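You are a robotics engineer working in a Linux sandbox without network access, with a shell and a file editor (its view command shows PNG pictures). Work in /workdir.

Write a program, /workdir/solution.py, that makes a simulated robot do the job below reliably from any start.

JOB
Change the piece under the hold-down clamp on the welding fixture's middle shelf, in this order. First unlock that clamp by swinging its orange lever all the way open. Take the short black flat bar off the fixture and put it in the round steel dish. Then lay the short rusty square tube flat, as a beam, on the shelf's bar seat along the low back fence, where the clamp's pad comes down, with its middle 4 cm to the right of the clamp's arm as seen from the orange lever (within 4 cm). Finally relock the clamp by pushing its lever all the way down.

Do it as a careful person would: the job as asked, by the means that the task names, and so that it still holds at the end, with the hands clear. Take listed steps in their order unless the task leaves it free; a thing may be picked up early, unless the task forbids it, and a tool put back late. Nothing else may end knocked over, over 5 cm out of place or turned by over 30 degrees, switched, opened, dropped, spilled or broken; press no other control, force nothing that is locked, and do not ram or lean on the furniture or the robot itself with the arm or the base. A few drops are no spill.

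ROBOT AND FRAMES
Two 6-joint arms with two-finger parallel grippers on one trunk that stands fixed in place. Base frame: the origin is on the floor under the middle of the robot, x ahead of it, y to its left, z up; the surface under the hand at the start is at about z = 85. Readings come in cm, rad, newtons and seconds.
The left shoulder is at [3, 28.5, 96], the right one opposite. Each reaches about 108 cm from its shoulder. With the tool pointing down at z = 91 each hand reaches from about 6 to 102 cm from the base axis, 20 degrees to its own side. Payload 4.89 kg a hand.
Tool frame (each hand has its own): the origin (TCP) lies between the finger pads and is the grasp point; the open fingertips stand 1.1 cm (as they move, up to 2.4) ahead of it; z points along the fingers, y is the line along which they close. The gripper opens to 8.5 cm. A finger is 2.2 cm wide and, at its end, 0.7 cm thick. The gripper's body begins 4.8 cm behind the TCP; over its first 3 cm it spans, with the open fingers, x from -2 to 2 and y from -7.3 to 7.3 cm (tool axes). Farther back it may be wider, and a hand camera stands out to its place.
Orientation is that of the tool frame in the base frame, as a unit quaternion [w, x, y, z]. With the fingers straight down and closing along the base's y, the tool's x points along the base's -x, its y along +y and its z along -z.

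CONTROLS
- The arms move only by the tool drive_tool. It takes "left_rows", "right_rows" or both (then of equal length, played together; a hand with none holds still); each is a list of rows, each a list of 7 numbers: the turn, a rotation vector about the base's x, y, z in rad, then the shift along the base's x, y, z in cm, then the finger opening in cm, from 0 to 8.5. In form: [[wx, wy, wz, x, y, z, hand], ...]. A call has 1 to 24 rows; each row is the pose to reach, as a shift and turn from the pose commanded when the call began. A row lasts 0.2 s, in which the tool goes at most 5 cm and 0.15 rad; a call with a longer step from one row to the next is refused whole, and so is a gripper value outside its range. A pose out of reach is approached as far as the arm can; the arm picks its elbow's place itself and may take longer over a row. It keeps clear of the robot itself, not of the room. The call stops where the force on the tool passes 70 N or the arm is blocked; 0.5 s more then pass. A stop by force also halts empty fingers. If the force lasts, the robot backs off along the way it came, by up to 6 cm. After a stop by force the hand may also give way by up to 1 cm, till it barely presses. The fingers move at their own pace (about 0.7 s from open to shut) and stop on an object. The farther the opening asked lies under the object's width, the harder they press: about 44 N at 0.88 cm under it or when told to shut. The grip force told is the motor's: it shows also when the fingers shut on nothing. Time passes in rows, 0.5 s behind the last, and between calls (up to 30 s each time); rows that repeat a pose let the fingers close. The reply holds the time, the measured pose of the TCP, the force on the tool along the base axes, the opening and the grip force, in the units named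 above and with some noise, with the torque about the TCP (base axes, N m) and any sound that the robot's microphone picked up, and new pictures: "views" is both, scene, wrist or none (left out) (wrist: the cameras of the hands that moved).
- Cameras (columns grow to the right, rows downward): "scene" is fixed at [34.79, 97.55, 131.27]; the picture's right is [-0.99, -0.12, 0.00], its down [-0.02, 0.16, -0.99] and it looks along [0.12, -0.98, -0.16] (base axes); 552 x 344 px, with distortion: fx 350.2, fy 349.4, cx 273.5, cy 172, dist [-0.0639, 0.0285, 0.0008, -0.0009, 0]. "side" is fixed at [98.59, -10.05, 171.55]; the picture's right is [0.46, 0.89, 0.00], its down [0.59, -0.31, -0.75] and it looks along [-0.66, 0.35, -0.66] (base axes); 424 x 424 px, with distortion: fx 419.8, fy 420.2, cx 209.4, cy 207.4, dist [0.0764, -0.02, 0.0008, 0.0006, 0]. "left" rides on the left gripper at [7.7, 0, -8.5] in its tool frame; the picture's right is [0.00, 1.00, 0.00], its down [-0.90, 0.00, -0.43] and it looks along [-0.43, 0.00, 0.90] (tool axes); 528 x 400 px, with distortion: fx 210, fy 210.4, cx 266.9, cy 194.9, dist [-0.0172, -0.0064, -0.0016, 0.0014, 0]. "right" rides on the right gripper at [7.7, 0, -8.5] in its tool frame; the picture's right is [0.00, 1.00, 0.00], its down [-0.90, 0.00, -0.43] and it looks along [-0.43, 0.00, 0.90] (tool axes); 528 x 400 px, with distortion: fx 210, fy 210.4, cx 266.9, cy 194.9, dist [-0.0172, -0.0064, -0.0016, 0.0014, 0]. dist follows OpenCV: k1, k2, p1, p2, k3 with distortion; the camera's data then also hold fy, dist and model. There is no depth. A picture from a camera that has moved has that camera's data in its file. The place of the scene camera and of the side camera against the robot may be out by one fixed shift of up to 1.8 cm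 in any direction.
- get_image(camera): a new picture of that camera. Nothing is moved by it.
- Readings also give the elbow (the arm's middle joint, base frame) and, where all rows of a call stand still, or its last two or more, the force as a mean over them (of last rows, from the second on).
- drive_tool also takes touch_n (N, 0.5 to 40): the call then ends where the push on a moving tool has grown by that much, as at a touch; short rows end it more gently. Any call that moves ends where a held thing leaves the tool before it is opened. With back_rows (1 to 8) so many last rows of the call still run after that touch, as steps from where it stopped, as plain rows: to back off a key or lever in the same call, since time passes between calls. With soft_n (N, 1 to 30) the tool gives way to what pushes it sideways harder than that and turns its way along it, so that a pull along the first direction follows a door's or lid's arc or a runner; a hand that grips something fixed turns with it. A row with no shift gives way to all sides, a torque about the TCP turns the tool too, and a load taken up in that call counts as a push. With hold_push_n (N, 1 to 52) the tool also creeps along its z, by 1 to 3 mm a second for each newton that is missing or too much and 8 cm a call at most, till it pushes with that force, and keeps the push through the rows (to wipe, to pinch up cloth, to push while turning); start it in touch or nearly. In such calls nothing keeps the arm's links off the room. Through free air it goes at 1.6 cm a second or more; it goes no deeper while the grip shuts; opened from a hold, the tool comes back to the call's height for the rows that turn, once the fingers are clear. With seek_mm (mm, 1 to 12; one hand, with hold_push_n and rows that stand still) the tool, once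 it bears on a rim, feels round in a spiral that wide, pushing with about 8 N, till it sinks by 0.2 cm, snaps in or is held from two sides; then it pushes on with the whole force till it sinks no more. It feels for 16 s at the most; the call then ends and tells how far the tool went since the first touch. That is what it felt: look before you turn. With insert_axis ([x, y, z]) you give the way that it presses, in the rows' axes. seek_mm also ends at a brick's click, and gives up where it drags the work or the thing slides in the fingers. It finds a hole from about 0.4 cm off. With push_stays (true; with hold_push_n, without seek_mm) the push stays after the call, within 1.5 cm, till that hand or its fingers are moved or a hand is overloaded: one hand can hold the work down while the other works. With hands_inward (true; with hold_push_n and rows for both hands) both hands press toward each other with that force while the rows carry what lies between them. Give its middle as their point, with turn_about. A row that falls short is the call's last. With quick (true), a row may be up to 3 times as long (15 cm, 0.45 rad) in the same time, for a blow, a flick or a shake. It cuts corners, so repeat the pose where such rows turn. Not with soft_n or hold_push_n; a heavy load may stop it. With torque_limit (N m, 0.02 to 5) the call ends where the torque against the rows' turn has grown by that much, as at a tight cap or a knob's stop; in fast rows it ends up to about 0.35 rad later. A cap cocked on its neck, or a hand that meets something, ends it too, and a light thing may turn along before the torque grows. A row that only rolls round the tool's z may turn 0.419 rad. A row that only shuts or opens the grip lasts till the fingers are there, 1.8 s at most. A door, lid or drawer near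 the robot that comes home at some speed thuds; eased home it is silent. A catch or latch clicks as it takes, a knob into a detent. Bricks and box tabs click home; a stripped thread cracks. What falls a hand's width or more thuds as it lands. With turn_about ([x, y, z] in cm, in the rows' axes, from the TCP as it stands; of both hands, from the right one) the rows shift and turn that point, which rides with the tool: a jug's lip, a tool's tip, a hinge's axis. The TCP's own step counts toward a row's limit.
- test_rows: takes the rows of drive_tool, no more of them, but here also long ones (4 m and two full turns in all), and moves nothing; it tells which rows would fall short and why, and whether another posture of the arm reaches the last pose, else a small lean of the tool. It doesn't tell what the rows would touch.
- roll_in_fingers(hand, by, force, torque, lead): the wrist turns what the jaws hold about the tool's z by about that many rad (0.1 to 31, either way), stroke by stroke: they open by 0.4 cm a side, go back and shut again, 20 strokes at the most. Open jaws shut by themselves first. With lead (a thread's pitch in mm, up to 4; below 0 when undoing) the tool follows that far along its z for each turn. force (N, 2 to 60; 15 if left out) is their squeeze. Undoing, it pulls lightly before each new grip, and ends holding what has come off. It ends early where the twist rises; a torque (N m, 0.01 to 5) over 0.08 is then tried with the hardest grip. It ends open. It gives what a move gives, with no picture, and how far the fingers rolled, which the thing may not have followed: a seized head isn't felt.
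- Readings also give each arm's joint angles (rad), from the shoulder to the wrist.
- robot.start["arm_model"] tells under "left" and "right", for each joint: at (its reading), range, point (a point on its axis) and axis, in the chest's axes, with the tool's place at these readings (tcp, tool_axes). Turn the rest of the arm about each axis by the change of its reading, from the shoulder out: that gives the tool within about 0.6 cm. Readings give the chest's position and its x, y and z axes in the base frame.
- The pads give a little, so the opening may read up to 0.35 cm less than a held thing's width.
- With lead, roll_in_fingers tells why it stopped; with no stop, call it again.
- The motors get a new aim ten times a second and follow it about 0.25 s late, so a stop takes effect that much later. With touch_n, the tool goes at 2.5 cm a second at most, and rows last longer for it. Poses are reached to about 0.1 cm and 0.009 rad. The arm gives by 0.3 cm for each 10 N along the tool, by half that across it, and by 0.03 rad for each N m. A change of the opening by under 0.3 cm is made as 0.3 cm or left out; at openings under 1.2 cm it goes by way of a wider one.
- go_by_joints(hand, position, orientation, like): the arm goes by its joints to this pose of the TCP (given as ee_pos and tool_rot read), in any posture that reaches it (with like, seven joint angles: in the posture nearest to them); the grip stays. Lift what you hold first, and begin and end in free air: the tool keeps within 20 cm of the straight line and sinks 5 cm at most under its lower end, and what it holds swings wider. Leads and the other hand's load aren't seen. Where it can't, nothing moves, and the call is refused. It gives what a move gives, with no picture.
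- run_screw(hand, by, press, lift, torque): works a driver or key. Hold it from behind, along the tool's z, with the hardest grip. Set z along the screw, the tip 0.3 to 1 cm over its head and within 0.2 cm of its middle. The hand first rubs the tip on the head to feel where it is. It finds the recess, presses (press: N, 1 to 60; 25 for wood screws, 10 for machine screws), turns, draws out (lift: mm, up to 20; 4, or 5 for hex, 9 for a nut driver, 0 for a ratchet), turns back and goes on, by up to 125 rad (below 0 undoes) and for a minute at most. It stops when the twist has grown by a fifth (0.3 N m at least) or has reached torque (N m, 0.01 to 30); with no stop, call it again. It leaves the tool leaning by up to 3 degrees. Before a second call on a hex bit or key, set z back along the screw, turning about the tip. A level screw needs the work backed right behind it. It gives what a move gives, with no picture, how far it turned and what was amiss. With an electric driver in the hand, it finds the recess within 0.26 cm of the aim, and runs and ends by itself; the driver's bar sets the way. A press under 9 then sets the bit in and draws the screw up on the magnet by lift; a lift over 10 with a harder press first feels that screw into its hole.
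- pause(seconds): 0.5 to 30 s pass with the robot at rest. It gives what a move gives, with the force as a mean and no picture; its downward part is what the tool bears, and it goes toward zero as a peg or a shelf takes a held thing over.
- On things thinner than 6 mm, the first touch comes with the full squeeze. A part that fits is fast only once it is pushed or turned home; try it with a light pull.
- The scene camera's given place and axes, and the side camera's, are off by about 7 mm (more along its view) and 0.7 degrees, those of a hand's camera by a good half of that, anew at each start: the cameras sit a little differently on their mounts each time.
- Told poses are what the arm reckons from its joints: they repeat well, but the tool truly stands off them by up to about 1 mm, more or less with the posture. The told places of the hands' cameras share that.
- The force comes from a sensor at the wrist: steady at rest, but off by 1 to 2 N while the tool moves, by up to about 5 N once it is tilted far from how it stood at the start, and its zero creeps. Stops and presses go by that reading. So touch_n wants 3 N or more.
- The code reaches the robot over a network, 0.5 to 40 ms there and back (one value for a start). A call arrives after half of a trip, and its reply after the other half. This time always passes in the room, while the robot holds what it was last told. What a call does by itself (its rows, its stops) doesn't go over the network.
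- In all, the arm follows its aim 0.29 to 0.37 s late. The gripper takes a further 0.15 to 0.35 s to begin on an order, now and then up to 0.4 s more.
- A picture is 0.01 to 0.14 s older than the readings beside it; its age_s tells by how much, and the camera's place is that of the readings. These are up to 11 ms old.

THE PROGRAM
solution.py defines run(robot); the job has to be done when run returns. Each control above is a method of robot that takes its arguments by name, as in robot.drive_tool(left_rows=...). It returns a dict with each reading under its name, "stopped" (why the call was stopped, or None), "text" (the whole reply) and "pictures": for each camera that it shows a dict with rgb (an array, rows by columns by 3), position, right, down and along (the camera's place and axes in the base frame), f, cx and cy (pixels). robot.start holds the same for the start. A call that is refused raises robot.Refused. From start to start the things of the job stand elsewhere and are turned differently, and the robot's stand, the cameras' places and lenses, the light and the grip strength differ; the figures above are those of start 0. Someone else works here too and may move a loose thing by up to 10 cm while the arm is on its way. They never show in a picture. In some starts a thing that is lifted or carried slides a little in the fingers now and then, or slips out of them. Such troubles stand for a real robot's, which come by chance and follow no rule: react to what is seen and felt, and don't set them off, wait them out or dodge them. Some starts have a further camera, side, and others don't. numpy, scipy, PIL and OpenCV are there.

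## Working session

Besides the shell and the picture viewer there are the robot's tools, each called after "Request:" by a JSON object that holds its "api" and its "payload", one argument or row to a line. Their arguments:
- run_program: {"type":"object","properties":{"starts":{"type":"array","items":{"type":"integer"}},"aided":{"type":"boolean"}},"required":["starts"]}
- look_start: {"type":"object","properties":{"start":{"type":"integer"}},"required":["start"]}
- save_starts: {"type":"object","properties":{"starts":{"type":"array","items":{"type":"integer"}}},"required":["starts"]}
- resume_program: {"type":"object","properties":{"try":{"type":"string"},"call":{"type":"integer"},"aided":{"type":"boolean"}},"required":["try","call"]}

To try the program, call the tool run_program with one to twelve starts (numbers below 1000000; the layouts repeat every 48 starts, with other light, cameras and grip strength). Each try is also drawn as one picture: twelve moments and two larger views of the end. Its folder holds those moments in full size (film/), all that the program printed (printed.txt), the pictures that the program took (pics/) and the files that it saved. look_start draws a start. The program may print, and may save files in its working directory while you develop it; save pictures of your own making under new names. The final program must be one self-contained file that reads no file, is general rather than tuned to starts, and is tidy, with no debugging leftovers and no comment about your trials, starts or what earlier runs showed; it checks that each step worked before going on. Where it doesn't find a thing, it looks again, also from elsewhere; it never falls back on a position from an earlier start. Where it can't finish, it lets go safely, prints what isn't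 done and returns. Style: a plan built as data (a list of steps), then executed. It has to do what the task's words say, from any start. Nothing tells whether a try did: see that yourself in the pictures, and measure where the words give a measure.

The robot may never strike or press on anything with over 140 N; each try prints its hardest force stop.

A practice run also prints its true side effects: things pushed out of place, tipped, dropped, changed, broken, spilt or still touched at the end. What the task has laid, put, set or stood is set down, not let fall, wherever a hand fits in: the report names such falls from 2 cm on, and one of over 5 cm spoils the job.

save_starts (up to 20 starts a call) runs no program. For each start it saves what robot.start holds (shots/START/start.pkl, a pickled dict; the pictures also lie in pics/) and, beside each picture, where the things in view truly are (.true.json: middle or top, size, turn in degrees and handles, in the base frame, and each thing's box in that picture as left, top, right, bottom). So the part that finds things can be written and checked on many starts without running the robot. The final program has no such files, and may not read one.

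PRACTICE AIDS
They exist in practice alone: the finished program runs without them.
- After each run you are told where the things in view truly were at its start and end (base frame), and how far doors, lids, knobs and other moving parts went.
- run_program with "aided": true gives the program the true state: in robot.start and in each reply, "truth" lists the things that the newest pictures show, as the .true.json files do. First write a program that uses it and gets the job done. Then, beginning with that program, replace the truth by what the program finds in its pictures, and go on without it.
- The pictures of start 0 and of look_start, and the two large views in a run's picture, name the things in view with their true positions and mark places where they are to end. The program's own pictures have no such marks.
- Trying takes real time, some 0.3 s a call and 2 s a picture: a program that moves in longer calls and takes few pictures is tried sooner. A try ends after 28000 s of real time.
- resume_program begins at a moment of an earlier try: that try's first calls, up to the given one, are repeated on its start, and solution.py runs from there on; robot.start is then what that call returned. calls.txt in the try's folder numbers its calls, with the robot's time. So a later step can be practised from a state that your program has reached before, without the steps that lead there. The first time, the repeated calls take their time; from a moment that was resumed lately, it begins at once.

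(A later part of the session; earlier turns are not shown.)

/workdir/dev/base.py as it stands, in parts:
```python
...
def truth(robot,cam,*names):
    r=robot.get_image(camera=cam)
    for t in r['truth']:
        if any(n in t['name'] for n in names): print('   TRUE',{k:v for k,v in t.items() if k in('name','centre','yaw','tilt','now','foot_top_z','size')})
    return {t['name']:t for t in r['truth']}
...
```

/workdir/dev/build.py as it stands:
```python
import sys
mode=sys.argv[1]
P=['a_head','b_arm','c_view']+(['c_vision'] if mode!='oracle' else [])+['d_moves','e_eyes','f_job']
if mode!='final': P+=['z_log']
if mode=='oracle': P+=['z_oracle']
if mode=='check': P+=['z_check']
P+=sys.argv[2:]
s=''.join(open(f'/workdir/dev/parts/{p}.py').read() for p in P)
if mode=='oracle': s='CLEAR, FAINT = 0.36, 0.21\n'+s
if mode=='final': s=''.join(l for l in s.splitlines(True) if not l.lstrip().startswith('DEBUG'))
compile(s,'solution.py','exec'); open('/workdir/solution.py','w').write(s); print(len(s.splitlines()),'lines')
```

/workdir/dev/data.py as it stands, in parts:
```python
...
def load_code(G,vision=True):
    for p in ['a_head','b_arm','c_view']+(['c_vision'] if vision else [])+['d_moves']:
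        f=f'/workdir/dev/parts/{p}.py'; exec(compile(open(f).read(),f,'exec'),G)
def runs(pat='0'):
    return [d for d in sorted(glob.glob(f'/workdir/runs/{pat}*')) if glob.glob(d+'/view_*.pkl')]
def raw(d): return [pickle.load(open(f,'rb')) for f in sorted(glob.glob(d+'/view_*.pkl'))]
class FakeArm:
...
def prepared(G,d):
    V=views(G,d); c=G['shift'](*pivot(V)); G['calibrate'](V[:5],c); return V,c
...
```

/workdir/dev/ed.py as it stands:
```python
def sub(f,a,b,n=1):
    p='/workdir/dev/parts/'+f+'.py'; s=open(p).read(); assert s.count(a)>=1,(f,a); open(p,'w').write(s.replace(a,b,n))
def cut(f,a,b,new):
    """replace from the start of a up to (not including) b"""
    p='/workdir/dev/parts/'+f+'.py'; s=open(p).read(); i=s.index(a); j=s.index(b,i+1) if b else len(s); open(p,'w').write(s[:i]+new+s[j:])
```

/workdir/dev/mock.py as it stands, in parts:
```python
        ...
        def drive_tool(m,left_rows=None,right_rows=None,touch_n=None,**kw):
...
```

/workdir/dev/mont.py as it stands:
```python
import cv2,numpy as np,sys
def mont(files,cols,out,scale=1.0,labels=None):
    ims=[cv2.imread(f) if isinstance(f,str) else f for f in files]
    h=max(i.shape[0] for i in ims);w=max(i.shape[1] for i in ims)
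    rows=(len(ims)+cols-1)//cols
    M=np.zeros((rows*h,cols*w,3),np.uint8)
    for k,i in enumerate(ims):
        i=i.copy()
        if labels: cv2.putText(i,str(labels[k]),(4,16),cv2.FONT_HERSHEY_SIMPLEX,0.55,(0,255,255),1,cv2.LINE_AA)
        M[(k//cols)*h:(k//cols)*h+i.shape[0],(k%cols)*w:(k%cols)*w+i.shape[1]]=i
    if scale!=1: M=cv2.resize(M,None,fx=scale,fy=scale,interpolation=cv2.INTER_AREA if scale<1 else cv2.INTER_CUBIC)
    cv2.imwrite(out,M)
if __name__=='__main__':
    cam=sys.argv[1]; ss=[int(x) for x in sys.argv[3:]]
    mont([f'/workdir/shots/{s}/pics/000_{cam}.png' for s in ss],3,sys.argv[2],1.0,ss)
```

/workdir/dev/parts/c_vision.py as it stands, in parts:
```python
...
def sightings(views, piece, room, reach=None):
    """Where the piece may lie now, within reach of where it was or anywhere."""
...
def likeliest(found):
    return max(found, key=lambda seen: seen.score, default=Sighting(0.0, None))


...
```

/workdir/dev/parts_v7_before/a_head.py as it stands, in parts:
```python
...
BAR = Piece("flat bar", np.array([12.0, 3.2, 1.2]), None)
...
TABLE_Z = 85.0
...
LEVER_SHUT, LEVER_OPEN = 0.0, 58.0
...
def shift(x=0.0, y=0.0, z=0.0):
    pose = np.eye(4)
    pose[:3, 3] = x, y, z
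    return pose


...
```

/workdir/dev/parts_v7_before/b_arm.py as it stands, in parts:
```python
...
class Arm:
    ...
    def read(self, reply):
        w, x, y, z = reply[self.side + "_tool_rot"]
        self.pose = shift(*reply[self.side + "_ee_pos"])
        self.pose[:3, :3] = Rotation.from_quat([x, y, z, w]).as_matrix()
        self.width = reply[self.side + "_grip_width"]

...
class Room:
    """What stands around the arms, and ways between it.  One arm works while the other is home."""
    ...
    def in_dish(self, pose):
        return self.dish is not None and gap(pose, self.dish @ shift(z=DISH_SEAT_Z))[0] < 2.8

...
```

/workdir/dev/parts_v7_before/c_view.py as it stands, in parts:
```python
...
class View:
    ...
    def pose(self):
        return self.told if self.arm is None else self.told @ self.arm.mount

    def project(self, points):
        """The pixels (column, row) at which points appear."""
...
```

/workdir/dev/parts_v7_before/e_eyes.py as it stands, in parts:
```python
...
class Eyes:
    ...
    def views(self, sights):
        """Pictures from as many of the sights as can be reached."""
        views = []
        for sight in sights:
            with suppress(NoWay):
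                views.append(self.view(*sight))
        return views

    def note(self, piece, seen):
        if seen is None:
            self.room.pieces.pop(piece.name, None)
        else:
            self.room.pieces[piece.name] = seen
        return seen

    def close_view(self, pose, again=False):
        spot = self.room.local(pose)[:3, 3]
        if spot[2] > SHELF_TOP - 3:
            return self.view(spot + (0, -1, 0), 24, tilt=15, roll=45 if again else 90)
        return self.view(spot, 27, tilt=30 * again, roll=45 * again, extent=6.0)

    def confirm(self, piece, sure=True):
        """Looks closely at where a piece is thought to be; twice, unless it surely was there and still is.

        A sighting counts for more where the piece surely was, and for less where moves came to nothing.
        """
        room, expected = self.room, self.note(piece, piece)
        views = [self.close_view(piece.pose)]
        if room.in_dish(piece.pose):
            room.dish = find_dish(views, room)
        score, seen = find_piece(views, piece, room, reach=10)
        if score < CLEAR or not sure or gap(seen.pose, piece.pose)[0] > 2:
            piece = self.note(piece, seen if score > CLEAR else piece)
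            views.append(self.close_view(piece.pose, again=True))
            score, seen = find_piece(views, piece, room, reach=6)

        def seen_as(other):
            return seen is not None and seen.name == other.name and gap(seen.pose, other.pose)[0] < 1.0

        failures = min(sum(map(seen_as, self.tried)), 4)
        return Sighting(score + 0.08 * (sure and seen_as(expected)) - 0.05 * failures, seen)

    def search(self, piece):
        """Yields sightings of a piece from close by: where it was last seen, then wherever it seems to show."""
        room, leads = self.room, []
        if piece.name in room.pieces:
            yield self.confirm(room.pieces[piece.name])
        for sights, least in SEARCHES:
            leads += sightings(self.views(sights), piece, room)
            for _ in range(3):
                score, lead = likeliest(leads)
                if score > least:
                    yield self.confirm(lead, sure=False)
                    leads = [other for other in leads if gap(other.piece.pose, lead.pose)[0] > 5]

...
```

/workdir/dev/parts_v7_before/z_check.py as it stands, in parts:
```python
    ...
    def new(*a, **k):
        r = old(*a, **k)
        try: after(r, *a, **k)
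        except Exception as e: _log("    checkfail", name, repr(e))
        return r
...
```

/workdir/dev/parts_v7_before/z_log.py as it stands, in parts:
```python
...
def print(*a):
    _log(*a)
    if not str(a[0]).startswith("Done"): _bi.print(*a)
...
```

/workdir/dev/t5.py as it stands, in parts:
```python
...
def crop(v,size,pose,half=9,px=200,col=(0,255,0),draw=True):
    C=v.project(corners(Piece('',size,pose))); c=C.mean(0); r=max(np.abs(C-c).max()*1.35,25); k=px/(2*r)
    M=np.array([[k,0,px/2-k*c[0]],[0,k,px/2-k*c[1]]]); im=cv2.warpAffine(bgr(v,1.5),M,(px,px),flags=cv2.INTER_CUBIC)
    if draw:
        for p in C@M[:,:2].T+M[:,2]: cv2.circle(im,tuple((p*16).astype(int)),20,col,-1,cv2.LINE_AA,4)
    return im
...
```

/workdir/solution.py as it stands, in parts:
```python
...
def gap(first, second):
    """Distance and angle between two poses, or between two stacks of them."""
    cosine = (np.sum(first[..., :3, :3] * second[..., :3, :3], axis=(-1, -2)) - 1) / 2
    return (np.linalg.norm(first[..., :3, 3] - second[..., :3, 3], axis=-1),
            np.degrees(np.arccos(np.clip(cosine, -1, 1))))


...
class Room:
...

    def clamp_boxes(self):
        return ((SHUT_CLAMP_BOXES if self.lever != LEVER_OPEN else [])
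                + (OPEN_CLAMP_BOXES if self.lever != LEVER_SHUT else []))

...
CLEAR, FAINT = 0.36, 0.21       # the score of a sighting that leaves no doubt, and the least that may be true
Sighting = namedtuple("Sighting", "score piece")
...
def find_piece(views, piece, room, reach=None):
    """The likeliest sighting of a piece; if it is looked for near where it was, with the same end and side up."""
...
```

```bash
cd /workdir/dev; cat > t32.py <<'E'
"""scores of the bar in the dish, and of an empty dish"""
import sys; sys.path.insert(0,'/workdir/dev')
from data import *
from multiprocessing import Pool
G={}; load_code(G); globals().update({k:v for k,v in G.items() if k not in ('views','runs')})
def one(d):
    try: V,c=prepared(G,d)
    except Exception as e: return []
    out=[]; prev=None
    for v in V[5:]:
        t=v.truth.get('steel parts dish'); b=v.truth.get('flat bar')
        if not t: prev=None; continue
        dish=shift(*t['centre'][:2],TABLE_Z)
        px=v.project(np.array(t['centre'],float))
        if np.linalg.norm(v.pose[:3,3]-t['centre'])>40 or not(60<px[0]<470 and 40<px[1]<260) or v.load is not None: prev=None; continue
        room=Room([]); room.clamp=c; room.dish=dish; room.lever=LEVER_OPEN
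        inside=b is not None and np.hypot(*(np.array(b['centre'])-t['centre'])[:2])<4 and b['centre'][2]<91
        res=[]
        for vs in ([v],[prev,v]) if prev is not None else ([v],):
            t0=time.time()
            S=[s for s in sightings(vs,BAR._replace(pose=dish@shift(z=2)),room,reach=2) if room.in_dish(s.piece.pose)]
            s,p=likeliest(S)
            res.append((round(float(s),2), None if p is None else round(np.degrees(np.arccos(abs(p.pose[2,2])))), None if p is None or not inside else round(float(np.linalg.norm(p.pose[:3,3]-b['centre'])),1)))
        out.append((inside,d[14:],v.r['call'],b['tilt'] if inside else None,res,round(time.time()-t0,1))); prev=v
    return out
import time
if __name__=='__main__':
    with Pool(2) as p: R=[r for o in p.map(one,runs(sys.argv[1])) for r in o]
    pickle.dump(R,open('/tmp/t32.pkl','wb'))
    for ins in (True,False):
        X=sorted([r for r in R if r[0]==ins],key=lambda r:min(x[0] for x in r[4]) if ins else -max(x[0] for x in r[4]))
        print(ins,len(X),np.percentile([r[4][0][0] for r in X],[0,10,50,90,100]))
        for r in X[:14]: print('  ',r[1:])
    print([r[1:] for r in R if r[0] and 30<r[3]<150])
E
export OMP_NUM_THREADS=1 OPENBLAS_NUM_THREADS=1; time python t32.py '0[23]'
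```

```text
/workdir/dev/t32.py:23: RuntimeWarning: invalid value encountered in arccos
  res.append((round(float(s),2), None if p is None else round(np.degrees(np.arccos(abs(p.pose[2,2])))), None if p is None or not inside else round(float(np.linalg.norm(p.pose[:3,3]-b['centre'])),1)))
/workdir/dev/t32.py:23: RuntimeWarning: invalid value encountered in arccos
  res.append((round(float(s),2), None if p is None else round(np.degrees(np.arccos(abs(p.pose[2,2])))), None if p is None or not inside else round(float(np.linalg.norm(p.pose[:3,3]-b['centre'])),1)))
multiprocessing.pool.RemoteTraceback: 
"""
Traceback (most recent call last):
  File "/workdir/dev/t32.py", line 23, in one
    res.append((round(float(s),2), None if p is None else round(np.degrees(np.arccos(abs(p.pose[2,2])))), None if p is None or not inside else round(float(np.linalg.norm(p.pose[:3,3]-b['centre'])),1)))
                                                          ~~~~~^^^^^^^^^^^^^^^^^^^^^^^^^^^^^^^^^^^^^^^^^
ValueError: cannot convert float NaN to integer
"""

The above exception was the direct cause of the following exception:

Traceback (most recent call last):
  File "/workdir/dev/t32.py", line 28, in <module>
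    with Pool(2) as p: R=[r for o in p.map(one,runs(sys.argv[1])) for r in o]
                                     ~~~~~^^^^^^^^^^^^^^^^^^^^^^^
ValueError: cannot convert float NaN to integer

real	2m7.135s
user	3m36.497s
sys	0m9.131s
```

```bash
cd /workdir/dev; sed -i 's/np.arccos(abs(p.pose\[2,2\]))/np.arccos(min(1,abs(p.pose[2,2])))/' t32.py; export OMP_NUM_THREADS=1 OPENBLAS_NUM_THREADS=1; time python t32.py '0[23]'
```

```text
Still running in the background as job /tmp/bash_jobs.1000/3b3bcb802b08 (pid 10294).
```

```bash
ps aux --sort=-%cpu | head -6 | cut -c1-160; free -m; cat /tmp/bash_jobs.1000/3b3bcb802b08/std*
```

```text
USER       PID %CPU %MEM    VSZ   RSS TTY      STAT START   TIME COMMAND
root        51  0.5  0.0      0     0 ?        S    10:03   3:13 [kswapd0]
root         1  0.3  0.3  67944 14756 ?        S<Ll 10:03   1:42 /process_api --firecracker-init --addr 0.0.0.0:2024 --max-ws-buffer-size 32768 --block-local-co
               total        used        free      shared  buff/cache   available
Mem:            3984        1164        2902          13          83        2820
Swap:              0           0           0
```

```bash
kill -- -$(cat /tmp/bash_jobs.1000/3b3bcb802b08/pid); cd /workdir/dev; cat >> data.py <<'E'
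def lazy(G,d):
    """calibrates on the first five views; returns the clamp, the raw records, and a maker of views"""
    arms={k:FakeArm(k) for k in ('left','right')}; R=raw(d)
    def make(r):
        a=arms[r['side']]; a.pose=r['tool']; a.width=r['opening']; a.load=r['load'] and G['Piece'](*r['load'])
        v=G['View'](r['pic'],a); v.r=r; v.truth=r['truth']; v.load=a.load; v.opening=a.width; return v
    c=G['shift'](*next(r['known']['middle clamp lever']['pivot'] for r in R if 'middle clamp lever' in r['known']))
    G['calibrate']([make(r) for r in R[:5]],c); return c,R,make
E
python - <<'E'
s=open('t32.py').read()
s=s.replace("try: V,c=prepared(G,d)","try: c,R,make=lazy(G,d)").replace("    for v in V[5:]:\n        t=v.truth.get('steel parts dish'); b=v.truth.get('flat bar')\n        if not t: prev=None; continue\n","    for r in R[5:]:\n        t=r['truth'].get('steel parts dish'); b=r['truth'].get('flat bar')\n        if not t or np.linalg.norm(np.array(r['pic']['position'])-t['centre'])>40 or len(out)>12: prev=None; continue\n        v=make(r)\n")
open('t32.py','w').write(s)
E
export OMP_NUM_THREADS=1 OPENBLAS_NUM_THREADS=1; time timeout 560 python t32.py '0[23]'
```

```text
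True 92 [0.4  0.49 0.59 0.67 0.76]
   ('033_start2029', 147, 54, [(0.5, 55, 0.2), (0.34, 55, 1.1)], 3.2)
   ('033_start2029', 257, 54, [(0.52, 55, 0.3), (0.36, 55, 2.6)], 2.8)
   ('033_start2029', 242, 54, [(0.5, 55, 0.3), (0.38, 55, 2.7)], 2.9)
   ('033_start2029', 126, 54, [(0.52, 55, 0.3), (0.39, 55, 2.7)], 3.1)
   ('033_start2019', 88, 9, [(0.4, 0, 0.2)], 1.7)
   ('033_start2019', 66, 9, [(0.45, 0, 0.4), (0.42, 0, 0.2)], 3.1)
   ('033_start2019', 151, 9, [(0.42, 0, 0.2)], 1.7)
   ('026_start2008', 142, 167, [(0.44, 90, 1.8)], 1.4)
   ('021_start40', 175, 14, [(0.45, 0, 0.3)], 1.6)
   ('021_start40', 259, 14, [(0.45, 0, 0.3)], 1.7)
   ('026_start2008', 65, 167, [(0.45, 90, 0.9)], 1.5)
   ('033_start2029', 74, 54, [(0.49, 55, 2.6), (0.45, 55, 2.5)], 3.2)
   ('033_start2029', 220, 54, [(0.49, 55, 2.5), (0.45, 55, 2.6)], 3.2)
   ('033_start2029', 240, 54, [(0.46, 55, 1.1)], 1.5)
False 37 [0.   0.   0.09 0.23 0.27]
   ('020_start16', 50, None, [(0.27, 55, None)], 1.6)
   ('020_start16', 62, None, [(0.26, 55, None)], 1.6)
   ('020_start16', 54, None, [(0.24, 55, None), (0.18, 55, None)], 2.8)
   ('020_start38', 50, None, [(0.24, 55, None)], 1.4)
   ('020_start16', 66, None, [(0.23, 55, None), (0.19, 55, None)], 2.9)
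   ('020_start42', 52, None, [(0.23, 55, None)], 1.7)
   ('020_start16', 86, None, [(0.21, 55, None), (0.17, 55, None)], 2.7)
   ('020_start16', 84, None, [(0.2, 55, None)], 0.7)
   ('026_start2006', 132, None, [(0.19, 55, None)], 0.3)
   ('020_start16', 64, None, [(0.18, 55, None), (0.14, 0, None)], 2.6)
   ('020_start16', 76, None, [(0.18, 55, None)], 1.1)
   ('020_start16', 52, None, [(0.17, 55, None), (0.14, 0, None)], 2.8)
   ('020_start16', 78, None, [(0.09, 90, None), (0.16, 55, None)], 1.7)
   ('020_start16', 80, None, [(0.16, 55, None), (0.13, 55, None)], 1.7)
[('033_start2029', 72, 54, [(0.49, 0, 2.5)], 1.7), ('033_start2029', 74, 54, [(0.49, 55, 2.6), (0.45, 55, 2.5)], 3.2), ('033_start2029', 124, 54, [(0.47, 55, 1.1)], 1.6), ('033_start2029', 126, 54, [(0.52, 55, 0.3), (0.39, 55, 2.7)], 3.1), ('033_start2029', 145, 54, [(0.49, 55, 1.0)], 1.6), ('033_start2029', 147, 54, [(0.5, 55, 0.2), (0.34, 55, 1.1)], 3.2), ('033_start2029', 218, 54, [(0.52, 0, 2.6)], 1.8), ('033_start2029', 220, 54, [(0.49, 55, 2.5), (0.45, 55, 2.6)], 3.2), ('033_start2029', 240, 54, [(0.46, 55, 1.1)], 1.5), ('033_start2029', 242, 54, [(0.5, 55, 0.3), (0.38, 55, 2.7)], 2.9), ('033_start2029', 255, 54, [(0.49, 55, 1.0)], 1.4), ('033_start2029', 257, 54, [(0.52, 55, 0.3), (0.36, 55, 2.6)], 2.8), ('033_start2029', 292, 54, [(0.5, 0, 2.5)], 1.6)]
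real	2m23.872s
user	4m19.121s
sys	0m3.546s
```

```bash
cd /workdir/dev; python - <<'E'
from ed import *
cut('e_eyes','''        if score < CLEAR or not sure or gap(seen''','''    def search(self''','''        if score < CLEAR or not sure or not room.same_place(seen, piece, within=2.0):
            piece = self.note(piece, seen if score > CLEAR else piece)
            views.append(self.close_view(piece.pose, again=True))
            score, seen = find_piece(views, piece, room, reach=6)
        failures = min(sum(room.same_place(seen, other) for other in self.tried), 4)
        return Sighting(score + 0.08 * (sure and room.same_place(seen, expected)) - 0.05 * failures, seen)

''')
sub('b_arm','''    def clamp_boxes(self):''','''    def same_place(self, seen, piece, within=1.0):
        """Whether what is seen is that piece where it lay; all of the dish counts as one place."""
        return seen is not None and seen.name == piece.name and (
            gap(seen.pose, piece.pose)[0] < within or self.in_dish(seen.pose) and self.in_dish(piece.pose))

    def clamp_boxes(self):''')
E
sed -n '/def confirm/,/def search/p' parts/e_eyes.py; cd ..; python dev/build.py final; python dev/lint.py; awk 'length>120' solution.py; wc -l solution.py; grep -n "DEBUG\|truth" solution.py; cp solution.py dev/final_v2.py
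```

```text
    def confirm(self, piece, sure=True):
        """Looks closely at where a piece is thought to be; twice, unless it surely was there and still is.

        A sighting counts for more where the piece surely was, and for less where moves came to nothing.
        """
        room, expected = self.room, self.note(piece, piece)
        views = [self.close_view(piece.pose)]
        if room.in_dish(piece.pose):
            room.dish = find_dish(views, room)
        score, seen = find_piece(views, piece, room, reach=10)
        if score < CLEAR or not sure or not room.same_place(seen, piece, within=2.0):
            piece = self.note(piece, seen if score > CLEAR else piece)
            views.append(self.close_view(piece.pose, again=True))
            score, seen = find_piece(views, piece, room, reach=6)
        failures = min(sum(room.same_place(seen, other) for other in self.tried), 4)
        return Sighting(score + 0.08 * (sure and room.same_place(seen, expected)) - 0.05 * failures, seen)

    def search(self, piece):
1797 lines
undefined set()
1797 solution.py
```

Request:
{"api": "run_program", "payload": {
  "starts": [1006,1007,1008,1009,1010,1011]
}}

```text
start 1006: the program ran to its end; ended at 325 s after 123 calls; force stops 0; side effects: none; picture: runs/034_start1006/film.png
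truly, at the start (base frame, cm): middle clamp lever middle [72.8, 18.8, 116.8], turned to -0.0 degrees (shut 0.0, open 58.0); flat bar middle [89.0, 15.0, 112.9], turned -90.0 degrees; steel parts dish middle [62.4, -18.2, 87.1], turned -112.0 degrees; rusty tube end middle [59.4, 19.9, 86.3], turned -9.0 degrees; crossbar seat top [90.4, 20.1, 112.3], turned -90.0 degrees
truly, at the end (base frame, cm): middle clamp lever middle [72.8, 18.8, 116.8], turned to -0.0 degrees (shut 0.0, open 58.0); flat bar middle [62.1, -18.3, 87.3], turned 116.0 degrees; steel parts dish middle [62.4, -18.1, 87.1], turned -111.0 degrees; rusty tube end middle [90.4, 14.8, 113.6], turned 90.0 degrees; crossbar seat top [90.4, 20.1, 112.3], turned -90.0 degrees
truly, parts that move: middle clamp lever turns from 0 (shut) to 58 (open) degrees: -0 at the start, -0 to 58 on the way, -0 at the end; middle clamp bar turns from -1 (shut) to 82 (open) degrees: -0 at the start, -0 to 79.7 on the way, 0 at the end; right clamp bar turns from -1 (shut) to 82 (open) degrees: 0 at the start, 0 to 0 on the way, -0 at the end; right push clamp plunger slides from -1 (shut) to 14 (open) mm: 0 at the start, 0 to 0 on the way, -0 at the end; right push clamp lever turns from 0 (shut) to 98 (open) degrees: 0 at the start, 0 to 0 on the way, 0 at the end; right clamp lever turns from 0 (shut) to 58 (open) degrees: -0 at the start, -0 to -0 on the way, 0 at the end; left clamp bar turns from -1 (shut) to 82 (open) degrees: 0 at the start, 0 to 0 on the way, -0 at the end; left push clamp lever turns from 0 (shut) to 98 (open) degrees: 98 at the start, 98 to 98 on the way, 98 at the end
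Done: find the fixture.
Done: unlock the middle clamp.
Done: put the flat bar in the dish.
Done: lay the tube on the bar seat.
Done: relock the middle clamp.
Done: see that both pieces are still in place.
Done: take the hands away.

start 1007: the program ran to its end; ended at 336 s after 126 calls; force stops 0; side effects: none; picture: runs/034_start1007/film.png
truly, at the start (base frame, cm): middle clamp lever middle [42.8, 18.8, 116.8], turned to -0.0 degrees (shut 0.0, open 58.0); flat bar middle [59.0, 15.0, 112.9], turned -90.0 degrees; steel parts dish middle [32.3, -25.7, 87.1], turned -145.0 degrees; rusty tube end middle [39.2, 10.7, 86.3], turned 107.0 degrees; crossbar seat top [60.4, 20.1, 112.3], turned -90.0 degrees; right clamp bar middle [56.3, -11.0, 138.7], turned to 0.0 degrees (shut -1.0, open 82.0); right push clamp lever middle [59.7, -18.6, 133.5], turned to 0.0 degrees (shut 0.0, open 98.0); right clamp lever middle [57.9, -24.5, 138.7], turned to -0.0 degrees (shut 0.0, open 58.0); middle clamp bar middle [56.4, 18.8, 118.2], turned to -0.0 degrees (shut -1.0, open 82.0); left clamp bar middle [56.3, 51.2, 138.1], turned to 0.0 degrees (shut -1.0, open 82.0); foot plate middle [60.9, -7.6, 104.8], turned -90.0 degrees; left push clamp lever middle [57.1, 53.6, 133.6], turned to 98.0 degrees (shut 0.0, open 98.0); left push clamp plunger middle [61.1, 52.0, 133.6], slid to 1.21 (shut -0.1, open 1.4); welding fixture middle [58.7, 19.8, 115.6], turned -90.0 degrees
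truly, at the end (base frame, cm): middle clamp lever middle [42.8, 18.8, 116.8], turned to -0.0 degrees (shut 0.0, open 58.0); flat bar middle [32.3, -25.9, 87.3], turned 0.0 degrees; steel parts dish middle [32.3, -25.7, 87.1], turned -145.0 degrees; rusty tube end middle [60.4, 15.5, 113.6], turned -90.0 degrees; crossbar seat top [60.4, 20.1, 112.3], turned -90.0 degrees; left clamp bar middle [56.3, 51.2, 138.1], turned to -0.0 degrees (shut -1.0, open 82.0); left push clamp lever middle [57.1, 53.6, 133.6], turned to 98.0 degrees (shut 0.0, open 98.0); left push clamp plunger middle [61.1, 52.0, 133.6], slid to 1.21 (shut -0.1, open 1.4); left clamp lever middle [57.9, 64.7, 138.1], turned to 0.0 degrees (shut 0.0, open 58.0); right clamp lever middle [57.9, -24.5, 138.7], turned to 0.0 degrees (shut 0.0, open 58.0); foot plate middle [60.4, 46.8, 104.8], turned -90.0 degrees; middle clamp bar middle [56.4, 18.8, 118.2], turned to 0.0 degrees (shut -1.0, open 82.0); foot plate middle [27.4, -45.0, 91.3], turned -90.0 degrees; foot plate middle [28.3, -45.2, 90.7], turned -90.0 degrees; right clamp bar middle [56.3, -11.0, 138.7], turned to -0.0 degrees (shut -1.0, open 82.0); foot plate middle [28.0, -45.2, 90.1], turned -90.0 degrees
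truly, parts that move: middle clamp lever turns from 0 (shut) to 58 (open) degrees: -0 at the start, -0 to 58 on the way, -0 at the end; right clamp bar turns from -1 (shut) to 82 (open) degrees: 0 at the start, 0 to 0 on the way, -0 at the end; right push clamp lever turns from 0 (shut) to 98 (open) degrees: 0 at the start, 0 to 0 on the way, 0 at the end; right clamp lever turns from 0 (shut) to 58 (open) degrees: -0 at the start, -0 to -0 on the way, 0 at the end; middle clamp bar turns from -1 (shut) to 82 (open) degrees: -0 at the start, -0 to 79.8 on the way, 0 at the end; left clamp bar turns from -1 (shut) to 82 (open) degrees: 0 at the start, 0 to 0 on the way, -0 at the end; left push clamp lever turns from 0 (shut) to 98 (open) degrees: 98 at the start, 98 to 98 on the way, 98 at the end; left push clamp plunger slides from -1 (shut) to 14 (open) mm: 12.1 at the start, 12.1 to 12.1 on the way, 12.1 at the end
Done: find the fixture.
Done: unlock the middle clamp.
Done: put the flat bar in the dish.
Done: lay the tube on the bar seat.
Done: relock the middle clamp.
Done: see that both pieces are still in place.
Done: take the hands away.

start 1008: the program ran to its end; ended at 288 s after 119 calls; force stops 0; side effects: none; picture: runs/034_start1008/film.png
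truly, at the start (base frame, cm): middle clamp lever middle [47.8, 18.8, 116.8], turned to -0.0 degrees (shut 0.0, open 58.0); flat bar middle [64.0, 15.0, 112.9], turned -90.0 degrees; steel parts dish middle [38.0, -7.2, 87.1], turned -80.0 degrees; rusty tube end middle [36.3, 14.8, 86.3], turned -90.0 degrees; crossbar seat top [65.4, 20.1, 112.3], turned -90.0 degrees; right clamp bar middle [61.3, -11.0, 138.7], turned to 0.0 degrees (shut -1.0, open 82.0); right push clamp lever middle [64.7, -18.6, 133.5], turned to 0.0 degrees (shut 0.0, open 98.0); right clamp lever middle [62.9, -24.5, 138.7], turned to -0.0 degrees (shut 0.0, open 58.0); middle clamp bar middle [61.4, 18.8, 118.2], turned to -0.0 degrees (shut -1.0, open 82.0); left clamp bar middle [61.3, 51.2, 138.1], turned to 0.0 degrees (shut -1.0, open 82.0); foot plate middle [65.9, -7.6, 104.8], turned -90.0 degrees; left push clamp lever middle [62.1, 53.6, 133.6], turned to 98.0 degrees (shut 0.0, open 98.0)
truly, at the end (base frame, cm): middle clamp lever middle [47.8, 18.8, 116.8], turned to -0.0 degrees (shut 0.0, open 58.0); flat bar middle [38.0, -7.3, 87.3], turned -105.0 degrees; steel parts dish middle [38.0, -7.2, 87.1], turned -80.0 degrees; rusty tube end middle [65.3, 14.7, 113.6], turned -90.0 degrees; crossbar seat top [65.4, 20.1, 112.3], turned -90.0 degrees; left clamp bar middle [61.3, 51.2, 138.1], turned to -0.0 degrees (shut -1.0, open 82.0); left push clamp lever middle [62.1, 53.6, 133.6], turned to 98.0 degrees (shut 0.0, open 98.0); left push clamp plunger middle [66.1, 52.0, 133.6], slid to 1.21 (shut -0.1, open 1.4); left clamp lever middle [62.9, 64.7, 138.1], turned to 0.0 degrees (shut 0.0, open 58.0); right clamp lever middle [62.9, -24.5, 138.7], turned to 0.0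 degrees (shut 0.0, open 58.0); foot plate middle [32.4, -45.0, 91.3], turned -90.0 degrees; right push clamp lever middle [64.7, -18.6, 133.5], turned to 0.0 degrees (shut 0.0, open 98.0); foot plate middle [33.3, -45.2, 90.7], turned -90.0 degrees; foot plate middle [65.4, 46.8, 104.8], turned -90.0 degrees; middle clamp bar middle [61.4, 18.8, 118.2], turned to 0.0 degrees (shut -1.0, open 82.0); foot plate middle [33.0, -45.2, 90.1], turned -90.0 degrees
truly, parts that move: middle clamp lever turns from 0 (shut) to 58 (open) degrees: -0 at the start, -0 to 58 on the way, -0 at the end; right clamp bar turns from -1 (shut) to 82 (open) degrees: 0 at the start, 0 to 0 on the way, -0 at the end; right push clamp lever turns from 0 (shut) to 98 (open) degrees: 0 at the start, 0 to 0 on the way, 0 at the end; right clamp lever turns from 0 (shut) to 58 (open) degrees: -0 at the start, -0 to -0 on the way, 0 at the end; middle clamp bar turns from -1 (shut) to 82 (open) degrees: -0 at the start, -0 to 79.8 on the way, 0 at the end; left clamp bar turns from -1 (shut) to 82 (open) degrees: 0 at the start, 0 to 0 on the way, -0 at the end; left push clamp lever turns from 0 (shut) to 98 (open) degrees: 98 at the start, 98 to 98 on the way, 98 at the end; left push clamp plunger slides from -1 (shut) to 14 (open) mm: 12.1 at the start, 12.1 to 12.1 on the way, 12.1 at the end
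Done: find the fixture.
Done: unlock the middle clamp.
Done: put the flat bar in the dish.
Trying to lay the tube on the bar seat: the fingers did not close squarely on the square tube.
Done: lay the tube on the bar seat.
Done: relock the middle clamp.
Done: see that both pieces are still in place.
Done: take the hands away.

start 1009: the program ran to its end; ended at 265 s after 109 calls; force stops 0; side effects: none; picture: runs/034_start1009/film.png
truly, at the start (base frame, cm): middle clamp lever middle [47.8, 13.8, 116.8], turned to -0.0 degrees (shut 0.0, open 58.0); flat bar middle [64.0, 10.0, 112.9], turned -90.0 degrees; steel parts dish middle [33.0, -8.5, 87.1], turned 17.0 degrees; rusty tube end middle [40.8, 18.6, 86.3], turned -148.0 degrees; crossbar seat top [65.4, 15.1, 112.3], turned -90.0 degrees; right clamp bar middle [61.3, -16.0, 138.7], turned to 0.0 degrees (shut -1.0, open 82.0); left clamp bar middle [61.3, 46.2, 138.1], turned to 0.0 degrees (shut -1.0, open 82.0); right push clamp lever middle [64.7, -23.6, 133.5], turned to 0.0 degrees (shut 0.0, open 98.0); left push clamp lever middle [62.1, 48.6, 133.6], turned to 98.0 degrees (shut 0.0, open 98.0); right clamp lever middle [62.9, -29.5, 138.7], turned to -0.0 degrees (shut 0.0, open 58.0); middle clamp bar middle [61.4, 13.8, 118.2], turned to -0.0 degrees (shut -1.0, open 82.0); foot plate middle [65.9, -12.6, 104.8], turned -90.0 degrees; foot plate middle [65.4, 41.8, 104.8], turned -90.0 degrees
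truly, at the end (base frame, cm): middle clamp lever middle [47.8, 13.8, 116.8], turned to -0.0 degrees (shut 0.0, open 58.0); flat bar middle [33.0, -8.5, 87.2], turned -75.0 degrees; steel parts dish middle [33.0, -8.5, 87.1], turned 17.0 degrees; rusty tube end middle [65.3, 9.7, 113.6], turned -90.0 degrees; crossbar seat top [65.4, 15.1, 112.3], turned -90.0 degrees; left clamp bar middle [61.3, 46.2, 138.1], turned to -0.0 degrees (shut -1.0, open 82.0); left push clamp lever middle [62.1, 48.6, 133.6], turned to 98.0 degrees (shut 0.0, open 98.0); right clamp lever middle [62.9, -29.5, 138.7], turned to 0.0 degrees (shut 0.0, open 58.0); right push clamp lever middle [64.7, -23.6, 133.5], turned to 0.0 degrees (shut 0.0, open 98.0); foot plate middle [32.4, -50.0, 91.3], turned -90.0 degrees; right clamp bar middle [61.3, -16.0, 138.7], turned to -0.0 degrees (shut -1.0, open 82.0); foot plate middle [33.3, -50.2, 90.7], turned -90.0 degrees; foot plate middle [33.0, -50.2, 90.1], turned -90.0 degrees; foot plate middle [65.4, 41.8, 104.8], turned -90.0 degrees; foot plate middle [32.5, -50.1, 89.5], turned -88.0 degrees
truly, parts that move: middle clamp lever turns from 0 (shut) to 58 (open) degrees: -0 at the start, -0 to 57.8 on the way, -0 at the end; right clamp bar turns from -1 (shut) to 82 (open) degrees: 0 at the start, 0 to 0 on the way, -0 at the end; left clamp bar turns from -1 (shut) to 82 (open) degrees: 0 at the start, 0 to 0 on the way, -0 at the end; right push clamp lever turns from 0 (shut) to 98 (open) degrees: 0 at the start, 0 to 0 on the way, 0 at the end; left push clamp lever turns from 0 (shut) to 98 (open) degrees: 98 at the start, 98 to 98 on the way, 98 at the end; right clamp lever turns from 0 (shut) to 58 (open) degrees: -0 at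 the start, -0 to -0 on the way, 0 at the end; middle clamp bar turns from -1 (shut) to 82 (open) degrees: -0 at the start, -0 to 79.3 on the way, 0 at the end; torch trigger slides from 0 (shut) to 5 (open) mm: -0 at the start, -0 to -0 on the way, -0 at the end
Done: find the fixture.
Done: unlock the middle clamp.
Done: put the flat bar in the dish.
Done: lay the tube on the bar seat.
Done: relock the middle clamp.
Done: see that both pieces are still in place.
Done: take the hands away.

start 1010: the program ran to its end; ended at 256 s after 108 calls; force stops 0; side effects: none; picture: runs/034_start1010/film.png
truly, at the start (base frame, cm): middle clamp lever middle [57.8, 23.8, 116.8], turned to -0.0 degrees (shut 0.0, open 58.0); flat bar middle [74.0, 20.0, 112.9], turned -90.0 degrees; steel parts dish middle [45.1, -18.6, 87.1], turned -150.0 degrees; rusty tube end middle [51.7, 12.7, 86.3], turned -15.0 degrees; crossbar seat top [75.4, 25.1, 112.3], turned -90.0 degrees; right clamp bar middle [71.3, -6.0, 138.7], turned to 0.0 degrees (shut -1.0, open 82.0); right push clamp lever middle [74.7, -13.6, 133.5], turned to 0.0 degrees (shut 0.0, open 98.0); right clamp lever middle [72.9, -19.5, 138.7], turned to -0.0 degrees (shut 0.0, open 58.0); middle clamp bar middle [71.4, 23.8, 118.2], turned to -0.0 degrees (shut -1.0, open 82.0)
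truly, at the end (base frame, cm): middle clamp lever middle [57.8, 23.8, 116.8], turned to -0.0 degrees (shut 0.0, open 58.0); flat bar middle [45.1, -18.6, 87.1], turned -60.0 degrees; steel parts dish middle [45.1, -18.6, 87.1], turned -150.0 degrees; rusty tube end middle [75.4, 19.8, 113.6], turned 90.0 degrees; crossbar seat top [75.4, 25.1, 112.3], turned -90.0 degrees; left clamp bar middle [71.3, 56.2, 138.1], turned to -0.0 degrees (shut -1.0, open 82.0); left push clamp lever middle [72.1, 58.6, 133.6], turned to 98.0 degrees (shut 0.0, open 98.0); left push clamp plunger middle [76.1, 57.0, 133.6], slid to 1.21 (shut -0.1, open 1.4); foot plate middle [42.4, -40.0, 91.3], turned -90.0 degrees
truly, parts that move: middle clamp lever turns from 0 (shut) to 58 (open) degrees: -0 at the start, -0 to 58 on the way, -0 at the end; right clamp bar turns from -1 (shut) to 82 (open) degrees: 0 at the start, 0 to 0 on the way, -0 at the end; right push clamp lever turns from 0 (shut) to 98 (open) degrees: 0 at the start, 0 to 0 on the way, 0 at the end; right clamp lever turns from 0 (shut) to 58 (open) degrees: -0 at the start, -0 to -0 on the way, 0 at the end; middle clamp bar turns from -1 (shut) to 82 (open) degrees: -0 at the start, -0 to 79.8 on the way, 0 at the end; left clamp bar turns from -1 (shut) to 82 (open) degrees: 0 at the start, 0 to 0 on the way, -0 at the end; left push clamp plunger slides from -1 (shut) to 14 (open) mm: 12.1 at the start, 12.1 to 12.1 on the way, 12.1 at the end; left push clamp lever turns from 0 (shut) to 98 (open) degrees: 98 at the start, 98 to 98 on the way, 98 at the end
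Done: find the fixture.
Done: unlock the middle clamp.
Done: put the flat bar in the dish.
Done: lay the tube on the bar seat.
Done: relock the middle clamp.
Done: see that both pieces are still in place.
Done: take the hands away.

start 1011: the program ran to its end; ended at 341 s after 130 calls; force stops 0; side effects: none; picture: runs/034_start1011/film.png
truly, at the start (base frame, cm): middle clamp lever middle [77.8, 13.8, 116.8], turned to -0.0 degrees (shut 0.0, open 58.0); flat bar middle [94.0, 10.0, 112.9], turned -90.0 degrees; steel parts dish middle [65.4, -9.2, 87.1], turned 141.0 degrees; rusty tube end middle [70.4, 14.7, 86.3], turned 80.0 degrees; crossbar seat top [95.4, 15.1, 112.3], turned -90.0 degrees
truly, at the end (base frame, cm): middle clamp lever middle [77.8, 13.8, 116.8], turned to -0.0 degrees (shut 0.0, open 58.0); flat bar middle [66.1, -9.3, 88.1], turned -101.0 degrees; steel parts dish middle [65.4, -9.2, 87.1], turned 141.0 degrees; rusty tube end middle [95.4, 9.9, 113.6], turned -90.0 degrees; crossbar seat top [95.4, 15.1, 112.3], turned -90.0 degrees
truly, parts that move: middle clamp lever turns from 0 (shut) to 58 (open) degrees: -0 at the start, -0 to 57.8 on the way, -0 at the end; middle clamp bar turns from -1 (shut) to 82 (open) degrees: -0 at the start, -0 to 79.3 on the way, 0 at the end; right clamp bar turns from -1 (shut) to 82 (open) degrees: 0 at the start, 0 to 0 on the way, -0 at the end; right push clamp lever turns from 0 (shut) to 98 (open) degrees: 0 at the start, 0 to 0 on the way, 0 at the end; right clamp lever turns from 0 (shut) to 58 (open) degrees: -0 at the start, -0 to -0 on the way, 0 at the end; left clamp bar turns from -1 (shut) to 82 (open) degrees: 0 at the start, 0 to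 0 on the way, -0 at the end; left push clamp lever turns from 0 (shut) to 98 (open) degrees: 98 at the start, 98 to 98 on the way, 98 at the end; left push clamp plunger slides from -1 (shut) to 14 (open) mm: 12.1 at the start, 12.1 to 12.1 on the way, 12.1 at the end
Done: find the fixture.
Done: unlock the middle clamp.
Done: put the flat bar in the dish.
Done: lay the tube on the bar seat.
Done: relock the middle clamp.
Done: see that both pieces are still in place.
Done: take the hands away.
```

```bash
cd /workdir; ls runs/034_start1011 runs/034_start1011/pics | tr '\n' ' '; python - <<'E'
from PIL import Image
import glob
fs=sorted(glob.glob('/workdir/runs/034_start1011/pics/*left.png'))
print(fs[-1],len(fs))
ims=[Image.open(f) for f in fs]
import re
sel=[ims[k] for k in (-1,)]
calls=[int(re.search(r'(\d+)_left',f).group(1)) for f in fs]; print(calls)
W=Image.new('RGB',(1500,500))
for i,k in enumerate([-1,11,10]):
    W.paste(ims[k].crop((140,30,390,280)).resize((500,500),Image.LANCZOS),(i*500,0))
W.save('/workdir/dev/m1.png')
E
```

```text
runs/034_start1011: calls.txt film film.png pics printed.txt solution.py  runs/034_start1011/pics: 000_left.json 000_left.png 000_right.json 000_right.png 000_scene.json 000_scene.png 000_side.json 000_side.png 001_left.json 001_left.png 002_right.json 002_right.png 003_scene.json 003_scene.png 004_side.json 004_side.png 008_left.json 008_left.png 010_left.json 010_left.png 013_left.json 013_left.png 015_left.json 015_left.png 018_left.json 018_left.png 021_left.json 021_left.png 036_left.json 036_left.png 039_left.json 039_left.png 056_left.json 056_left.png 073_left.json 073_left.png 086_left.json 086_left.png 088_left.json 088_left.png 091_left.json 091_left.png 108_left.json 108_left.png 123_left.json 123_left.png 139_left.json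 139_left.png 141_left.json 141_left.png 153_left.json 153_left.png 156_left.json 156_left.png 159_left.json 159_left.png /workdir/runs/034_start1011/pics/159_left.png 22
[0, 1, 8, 10, 13, 15, 18, 21, 36, 39, 56, 73, 86, 88, 91, 108, 123, 139, 141, 153, 156, 159]
```

View /workdir/dev/m1.png

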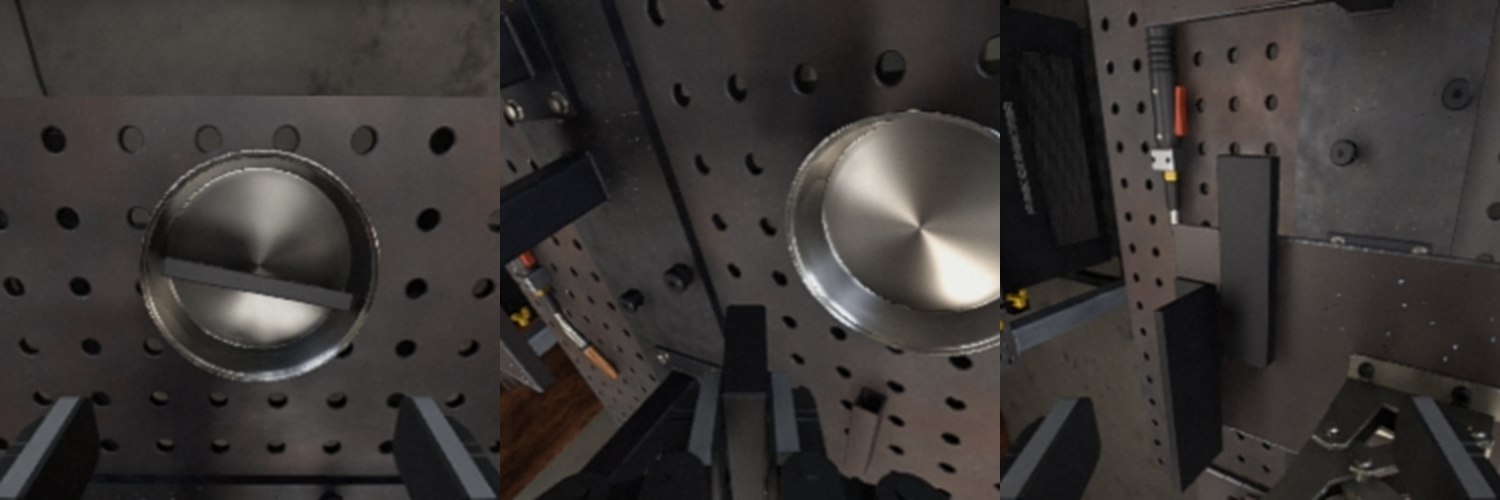

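```bash
cd /workdir; sed -n 70,86p runs/034_start1011/calls.txt | cut -c1-200; echo; sed -n 58,70p runs/033_start2029/calls.txt | cut -c1-160; cat dev/parts/z_x.py; cat dev/build.py
```

```text
70 180.8 s drive_tool
71 184.4 s drive_tool
72 186.6 s drive_tool
73 188.0 s drive_tool
74 189.2 s drive_tool
75 190.4 s drive_tool
76 192.7 s drive_tool
77 196.2 s drive_tool
78 197.5 s drive_tool
79 202.5 s drive_tool
80 205.9 s drive_tool
81 209.7 s drive_tool
82 213.5 s drive_tool
83 213.5 s get_image
84 215.4 s drive_tool
85 219.2 s drive_tool
86 223.4 s drive_tool

58 161.5 s drive_tool
59 161.5 s get_image
60 163.9 s drive_tool
61 169.9 s drive_tool
62 174.7 s drive_tool
63 176.9 s drive_tool
64 178.2 s drive_tool
65 179.5 s drive_tool
66 181.7 s drive_tool
67 185.4 s drive_tool
68 189.3 s drive_tool
69 192.6 s drive_tool
70 196.1 s drive_tool


# ================= DEV DROP: lets the piece fall once at a chosen point of its carry
_DROP = dict({"flat bar": (5, 22), "square tube": (25, 70)})
_play0 = Arm.play
def _play(self, poses, **options):
    if self.load is None or self.load.name not in _DROP or _ROOM[0].clamp is None or self.width < 1: return _play0(self, poses, **options)
    if not isinstance(_DROP[self.load.name], float):
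        lo, hi = _DROP[self.load.name]; g = np.random.default_rng(int(abs(self.robot.start["left_ee_pos"][0] * 1e4 + self.robot.start["right_ee_pos"][1] * 1e2)))
        _DROP[self.load.name] = float(g.uniform(lo, hi))
    way = np.cumsum(gap(np.array([self.aim] + list(poses[:-1])), np.array(poses))[0]); left = _DROP[self.load.name]
    if way[-1] < left:
        _DROP[self.load.name] = float(left - way[-1]); return _play0(self, poses, **options)
    k = int(np.argmax(way >= left)); del _DROP[self.load.name]
    _play0(self, poses[:k + 1]); _log("    INJECT drop of", self.load.name, "at", _loc(self.pose @ self.load.pose))
    self.opening = self.width + 1.5; _play0(self, [self.aim] * 4); self.opening = 0.0; _play0(self, [self.aim] * 5); self.aim = self.pose
    return "the held thing left the tool"
Arm.play = _play
import sys
mode=sys.argv[1]
P=['a_head','b_arm','c_view']+(['c_vision'] if mode!='oracle' else [])+['d_moves','e_eyes','f_job']
if mode!='final': P+=['z_log']
if mode=='oracle': P+=['z_oracle']
if mode=='check': P+=['z_check']
P+=sys.argv[2:]
s=''.join(open(f'/workdir/dev/parts/{p}.py').read() for p in P)
if mode=='oracle': s='CLEAR, FAINT = 0.36, 0.21\n'+s
if mode=='final': s=''.join(l for l in s.splitlines(True) if not l.lstrip().startswith('DEBUG'))
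compile(s,'solution.py','exec'); open('/workdir/solution.py','w').write(s); print(len(s.splitlines()),'lines')
```

```bash
cd /workdir; sed -n 1,90p runs/034_start1011/calls.txt | awk '{printf "%s:%s%s ", $1,$2,($4=="get_image"?"(img)":"")}'; ls runs/034_start1011/pics/*left.png | wc -l
```

```text
1:0.0(img) 2:0.1(img) 3:0.1(img) 4:0.2(img) 5:4.3 6:7.9 7:7.9(img) 8:11.0 9:11.0(img) 10:14.1 11:14.1(img) 12:17.9 13:17.9(img) 14:22.6 15:22.6(img) 16:41.0 17:41.0(img) 18:45.9 19:49.9 20:51.3 21:52.5 22:57.9 23:61.5 24:63.0 25:64.2 26:68.2 27:72.9 28:72.9(img) 29:75.3 30:75.3(img) 31:79.5 32:81.2 33:83.4 34:88.0 35:91.6 36:96.0 37:97.6 38:101.2 39:104.1 40:107.9 41:112.2 42:112.2(img) 43:115.0 44:116.8 45:119.4 46:123.0 47:124.2 48:125.4 49:126.6 50:128.6 51:132.4 52:133.6 53:137.9 54:140.5 55:140.5(img) 56:142.6 57:148.4 58:153.2 59:155.1 60:156.3 61:157.5 62:159.7 63:163.3 64:168.2 65:168.2(img) 66:172.9 67:172.9(img) 68:179.5 69:179.6(img) 70:180.8 71:184.4 72:186.6 73:188.0 74:189.2 75:190.4 76:192.7 77:196.2 78:197.5 79:202.5 80:205.9 81:209.7 82:213.5 83:213.5(img) 84:215.4 85:219.2 86:223.4 87:225.3 88:226.4 89:229.2 90:230.2 22
```

```bash
cd /workdir; cat > dev/rel.py <<'E'
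import numpy as np
from scipy.spatial.transform import Rotation
RISE=0.3
def run(robot):
    s=robot.start; side=min(("left","right"),key=lambda k:s[k+"_ee_pos"][2])
    w,x,y,z=s[side+"_tool_rot"]; R=Rotation.from_quat([x,y,z,w]).as_matrix()
    def go(d,o,n=4,**k):
        rows=[[0,0,0,*(np.array(d)*min(1,(i+1)/n)).tolist(),o] for i in range(n+2)]
        r=robot.drive_tool(**{side+"_rows":rows},**k); b=[t for t in r.get("truth",[]) if t["name"]=="flat bar"]
        print(np.round(r[side+"_ee_pos"],2),r[side+"_ft_force"],r[side+"_grip_width"],[(t["centre"],t["tilt"]) for t in b]); return r
    go([0,0,0],0.0,1,views="wrist")
    if RISE: go([0,0,RISE],0.0,views="wrist")
    go([0,0,0],2.2,4,views="wrist")
    go(-2.7*R[:,2],2.2,6,views="wrist")
    go([0,0,6],2.2,6,views="wrist")
E
cp dev/rel.py solution.py
```

```text
(no output)
```

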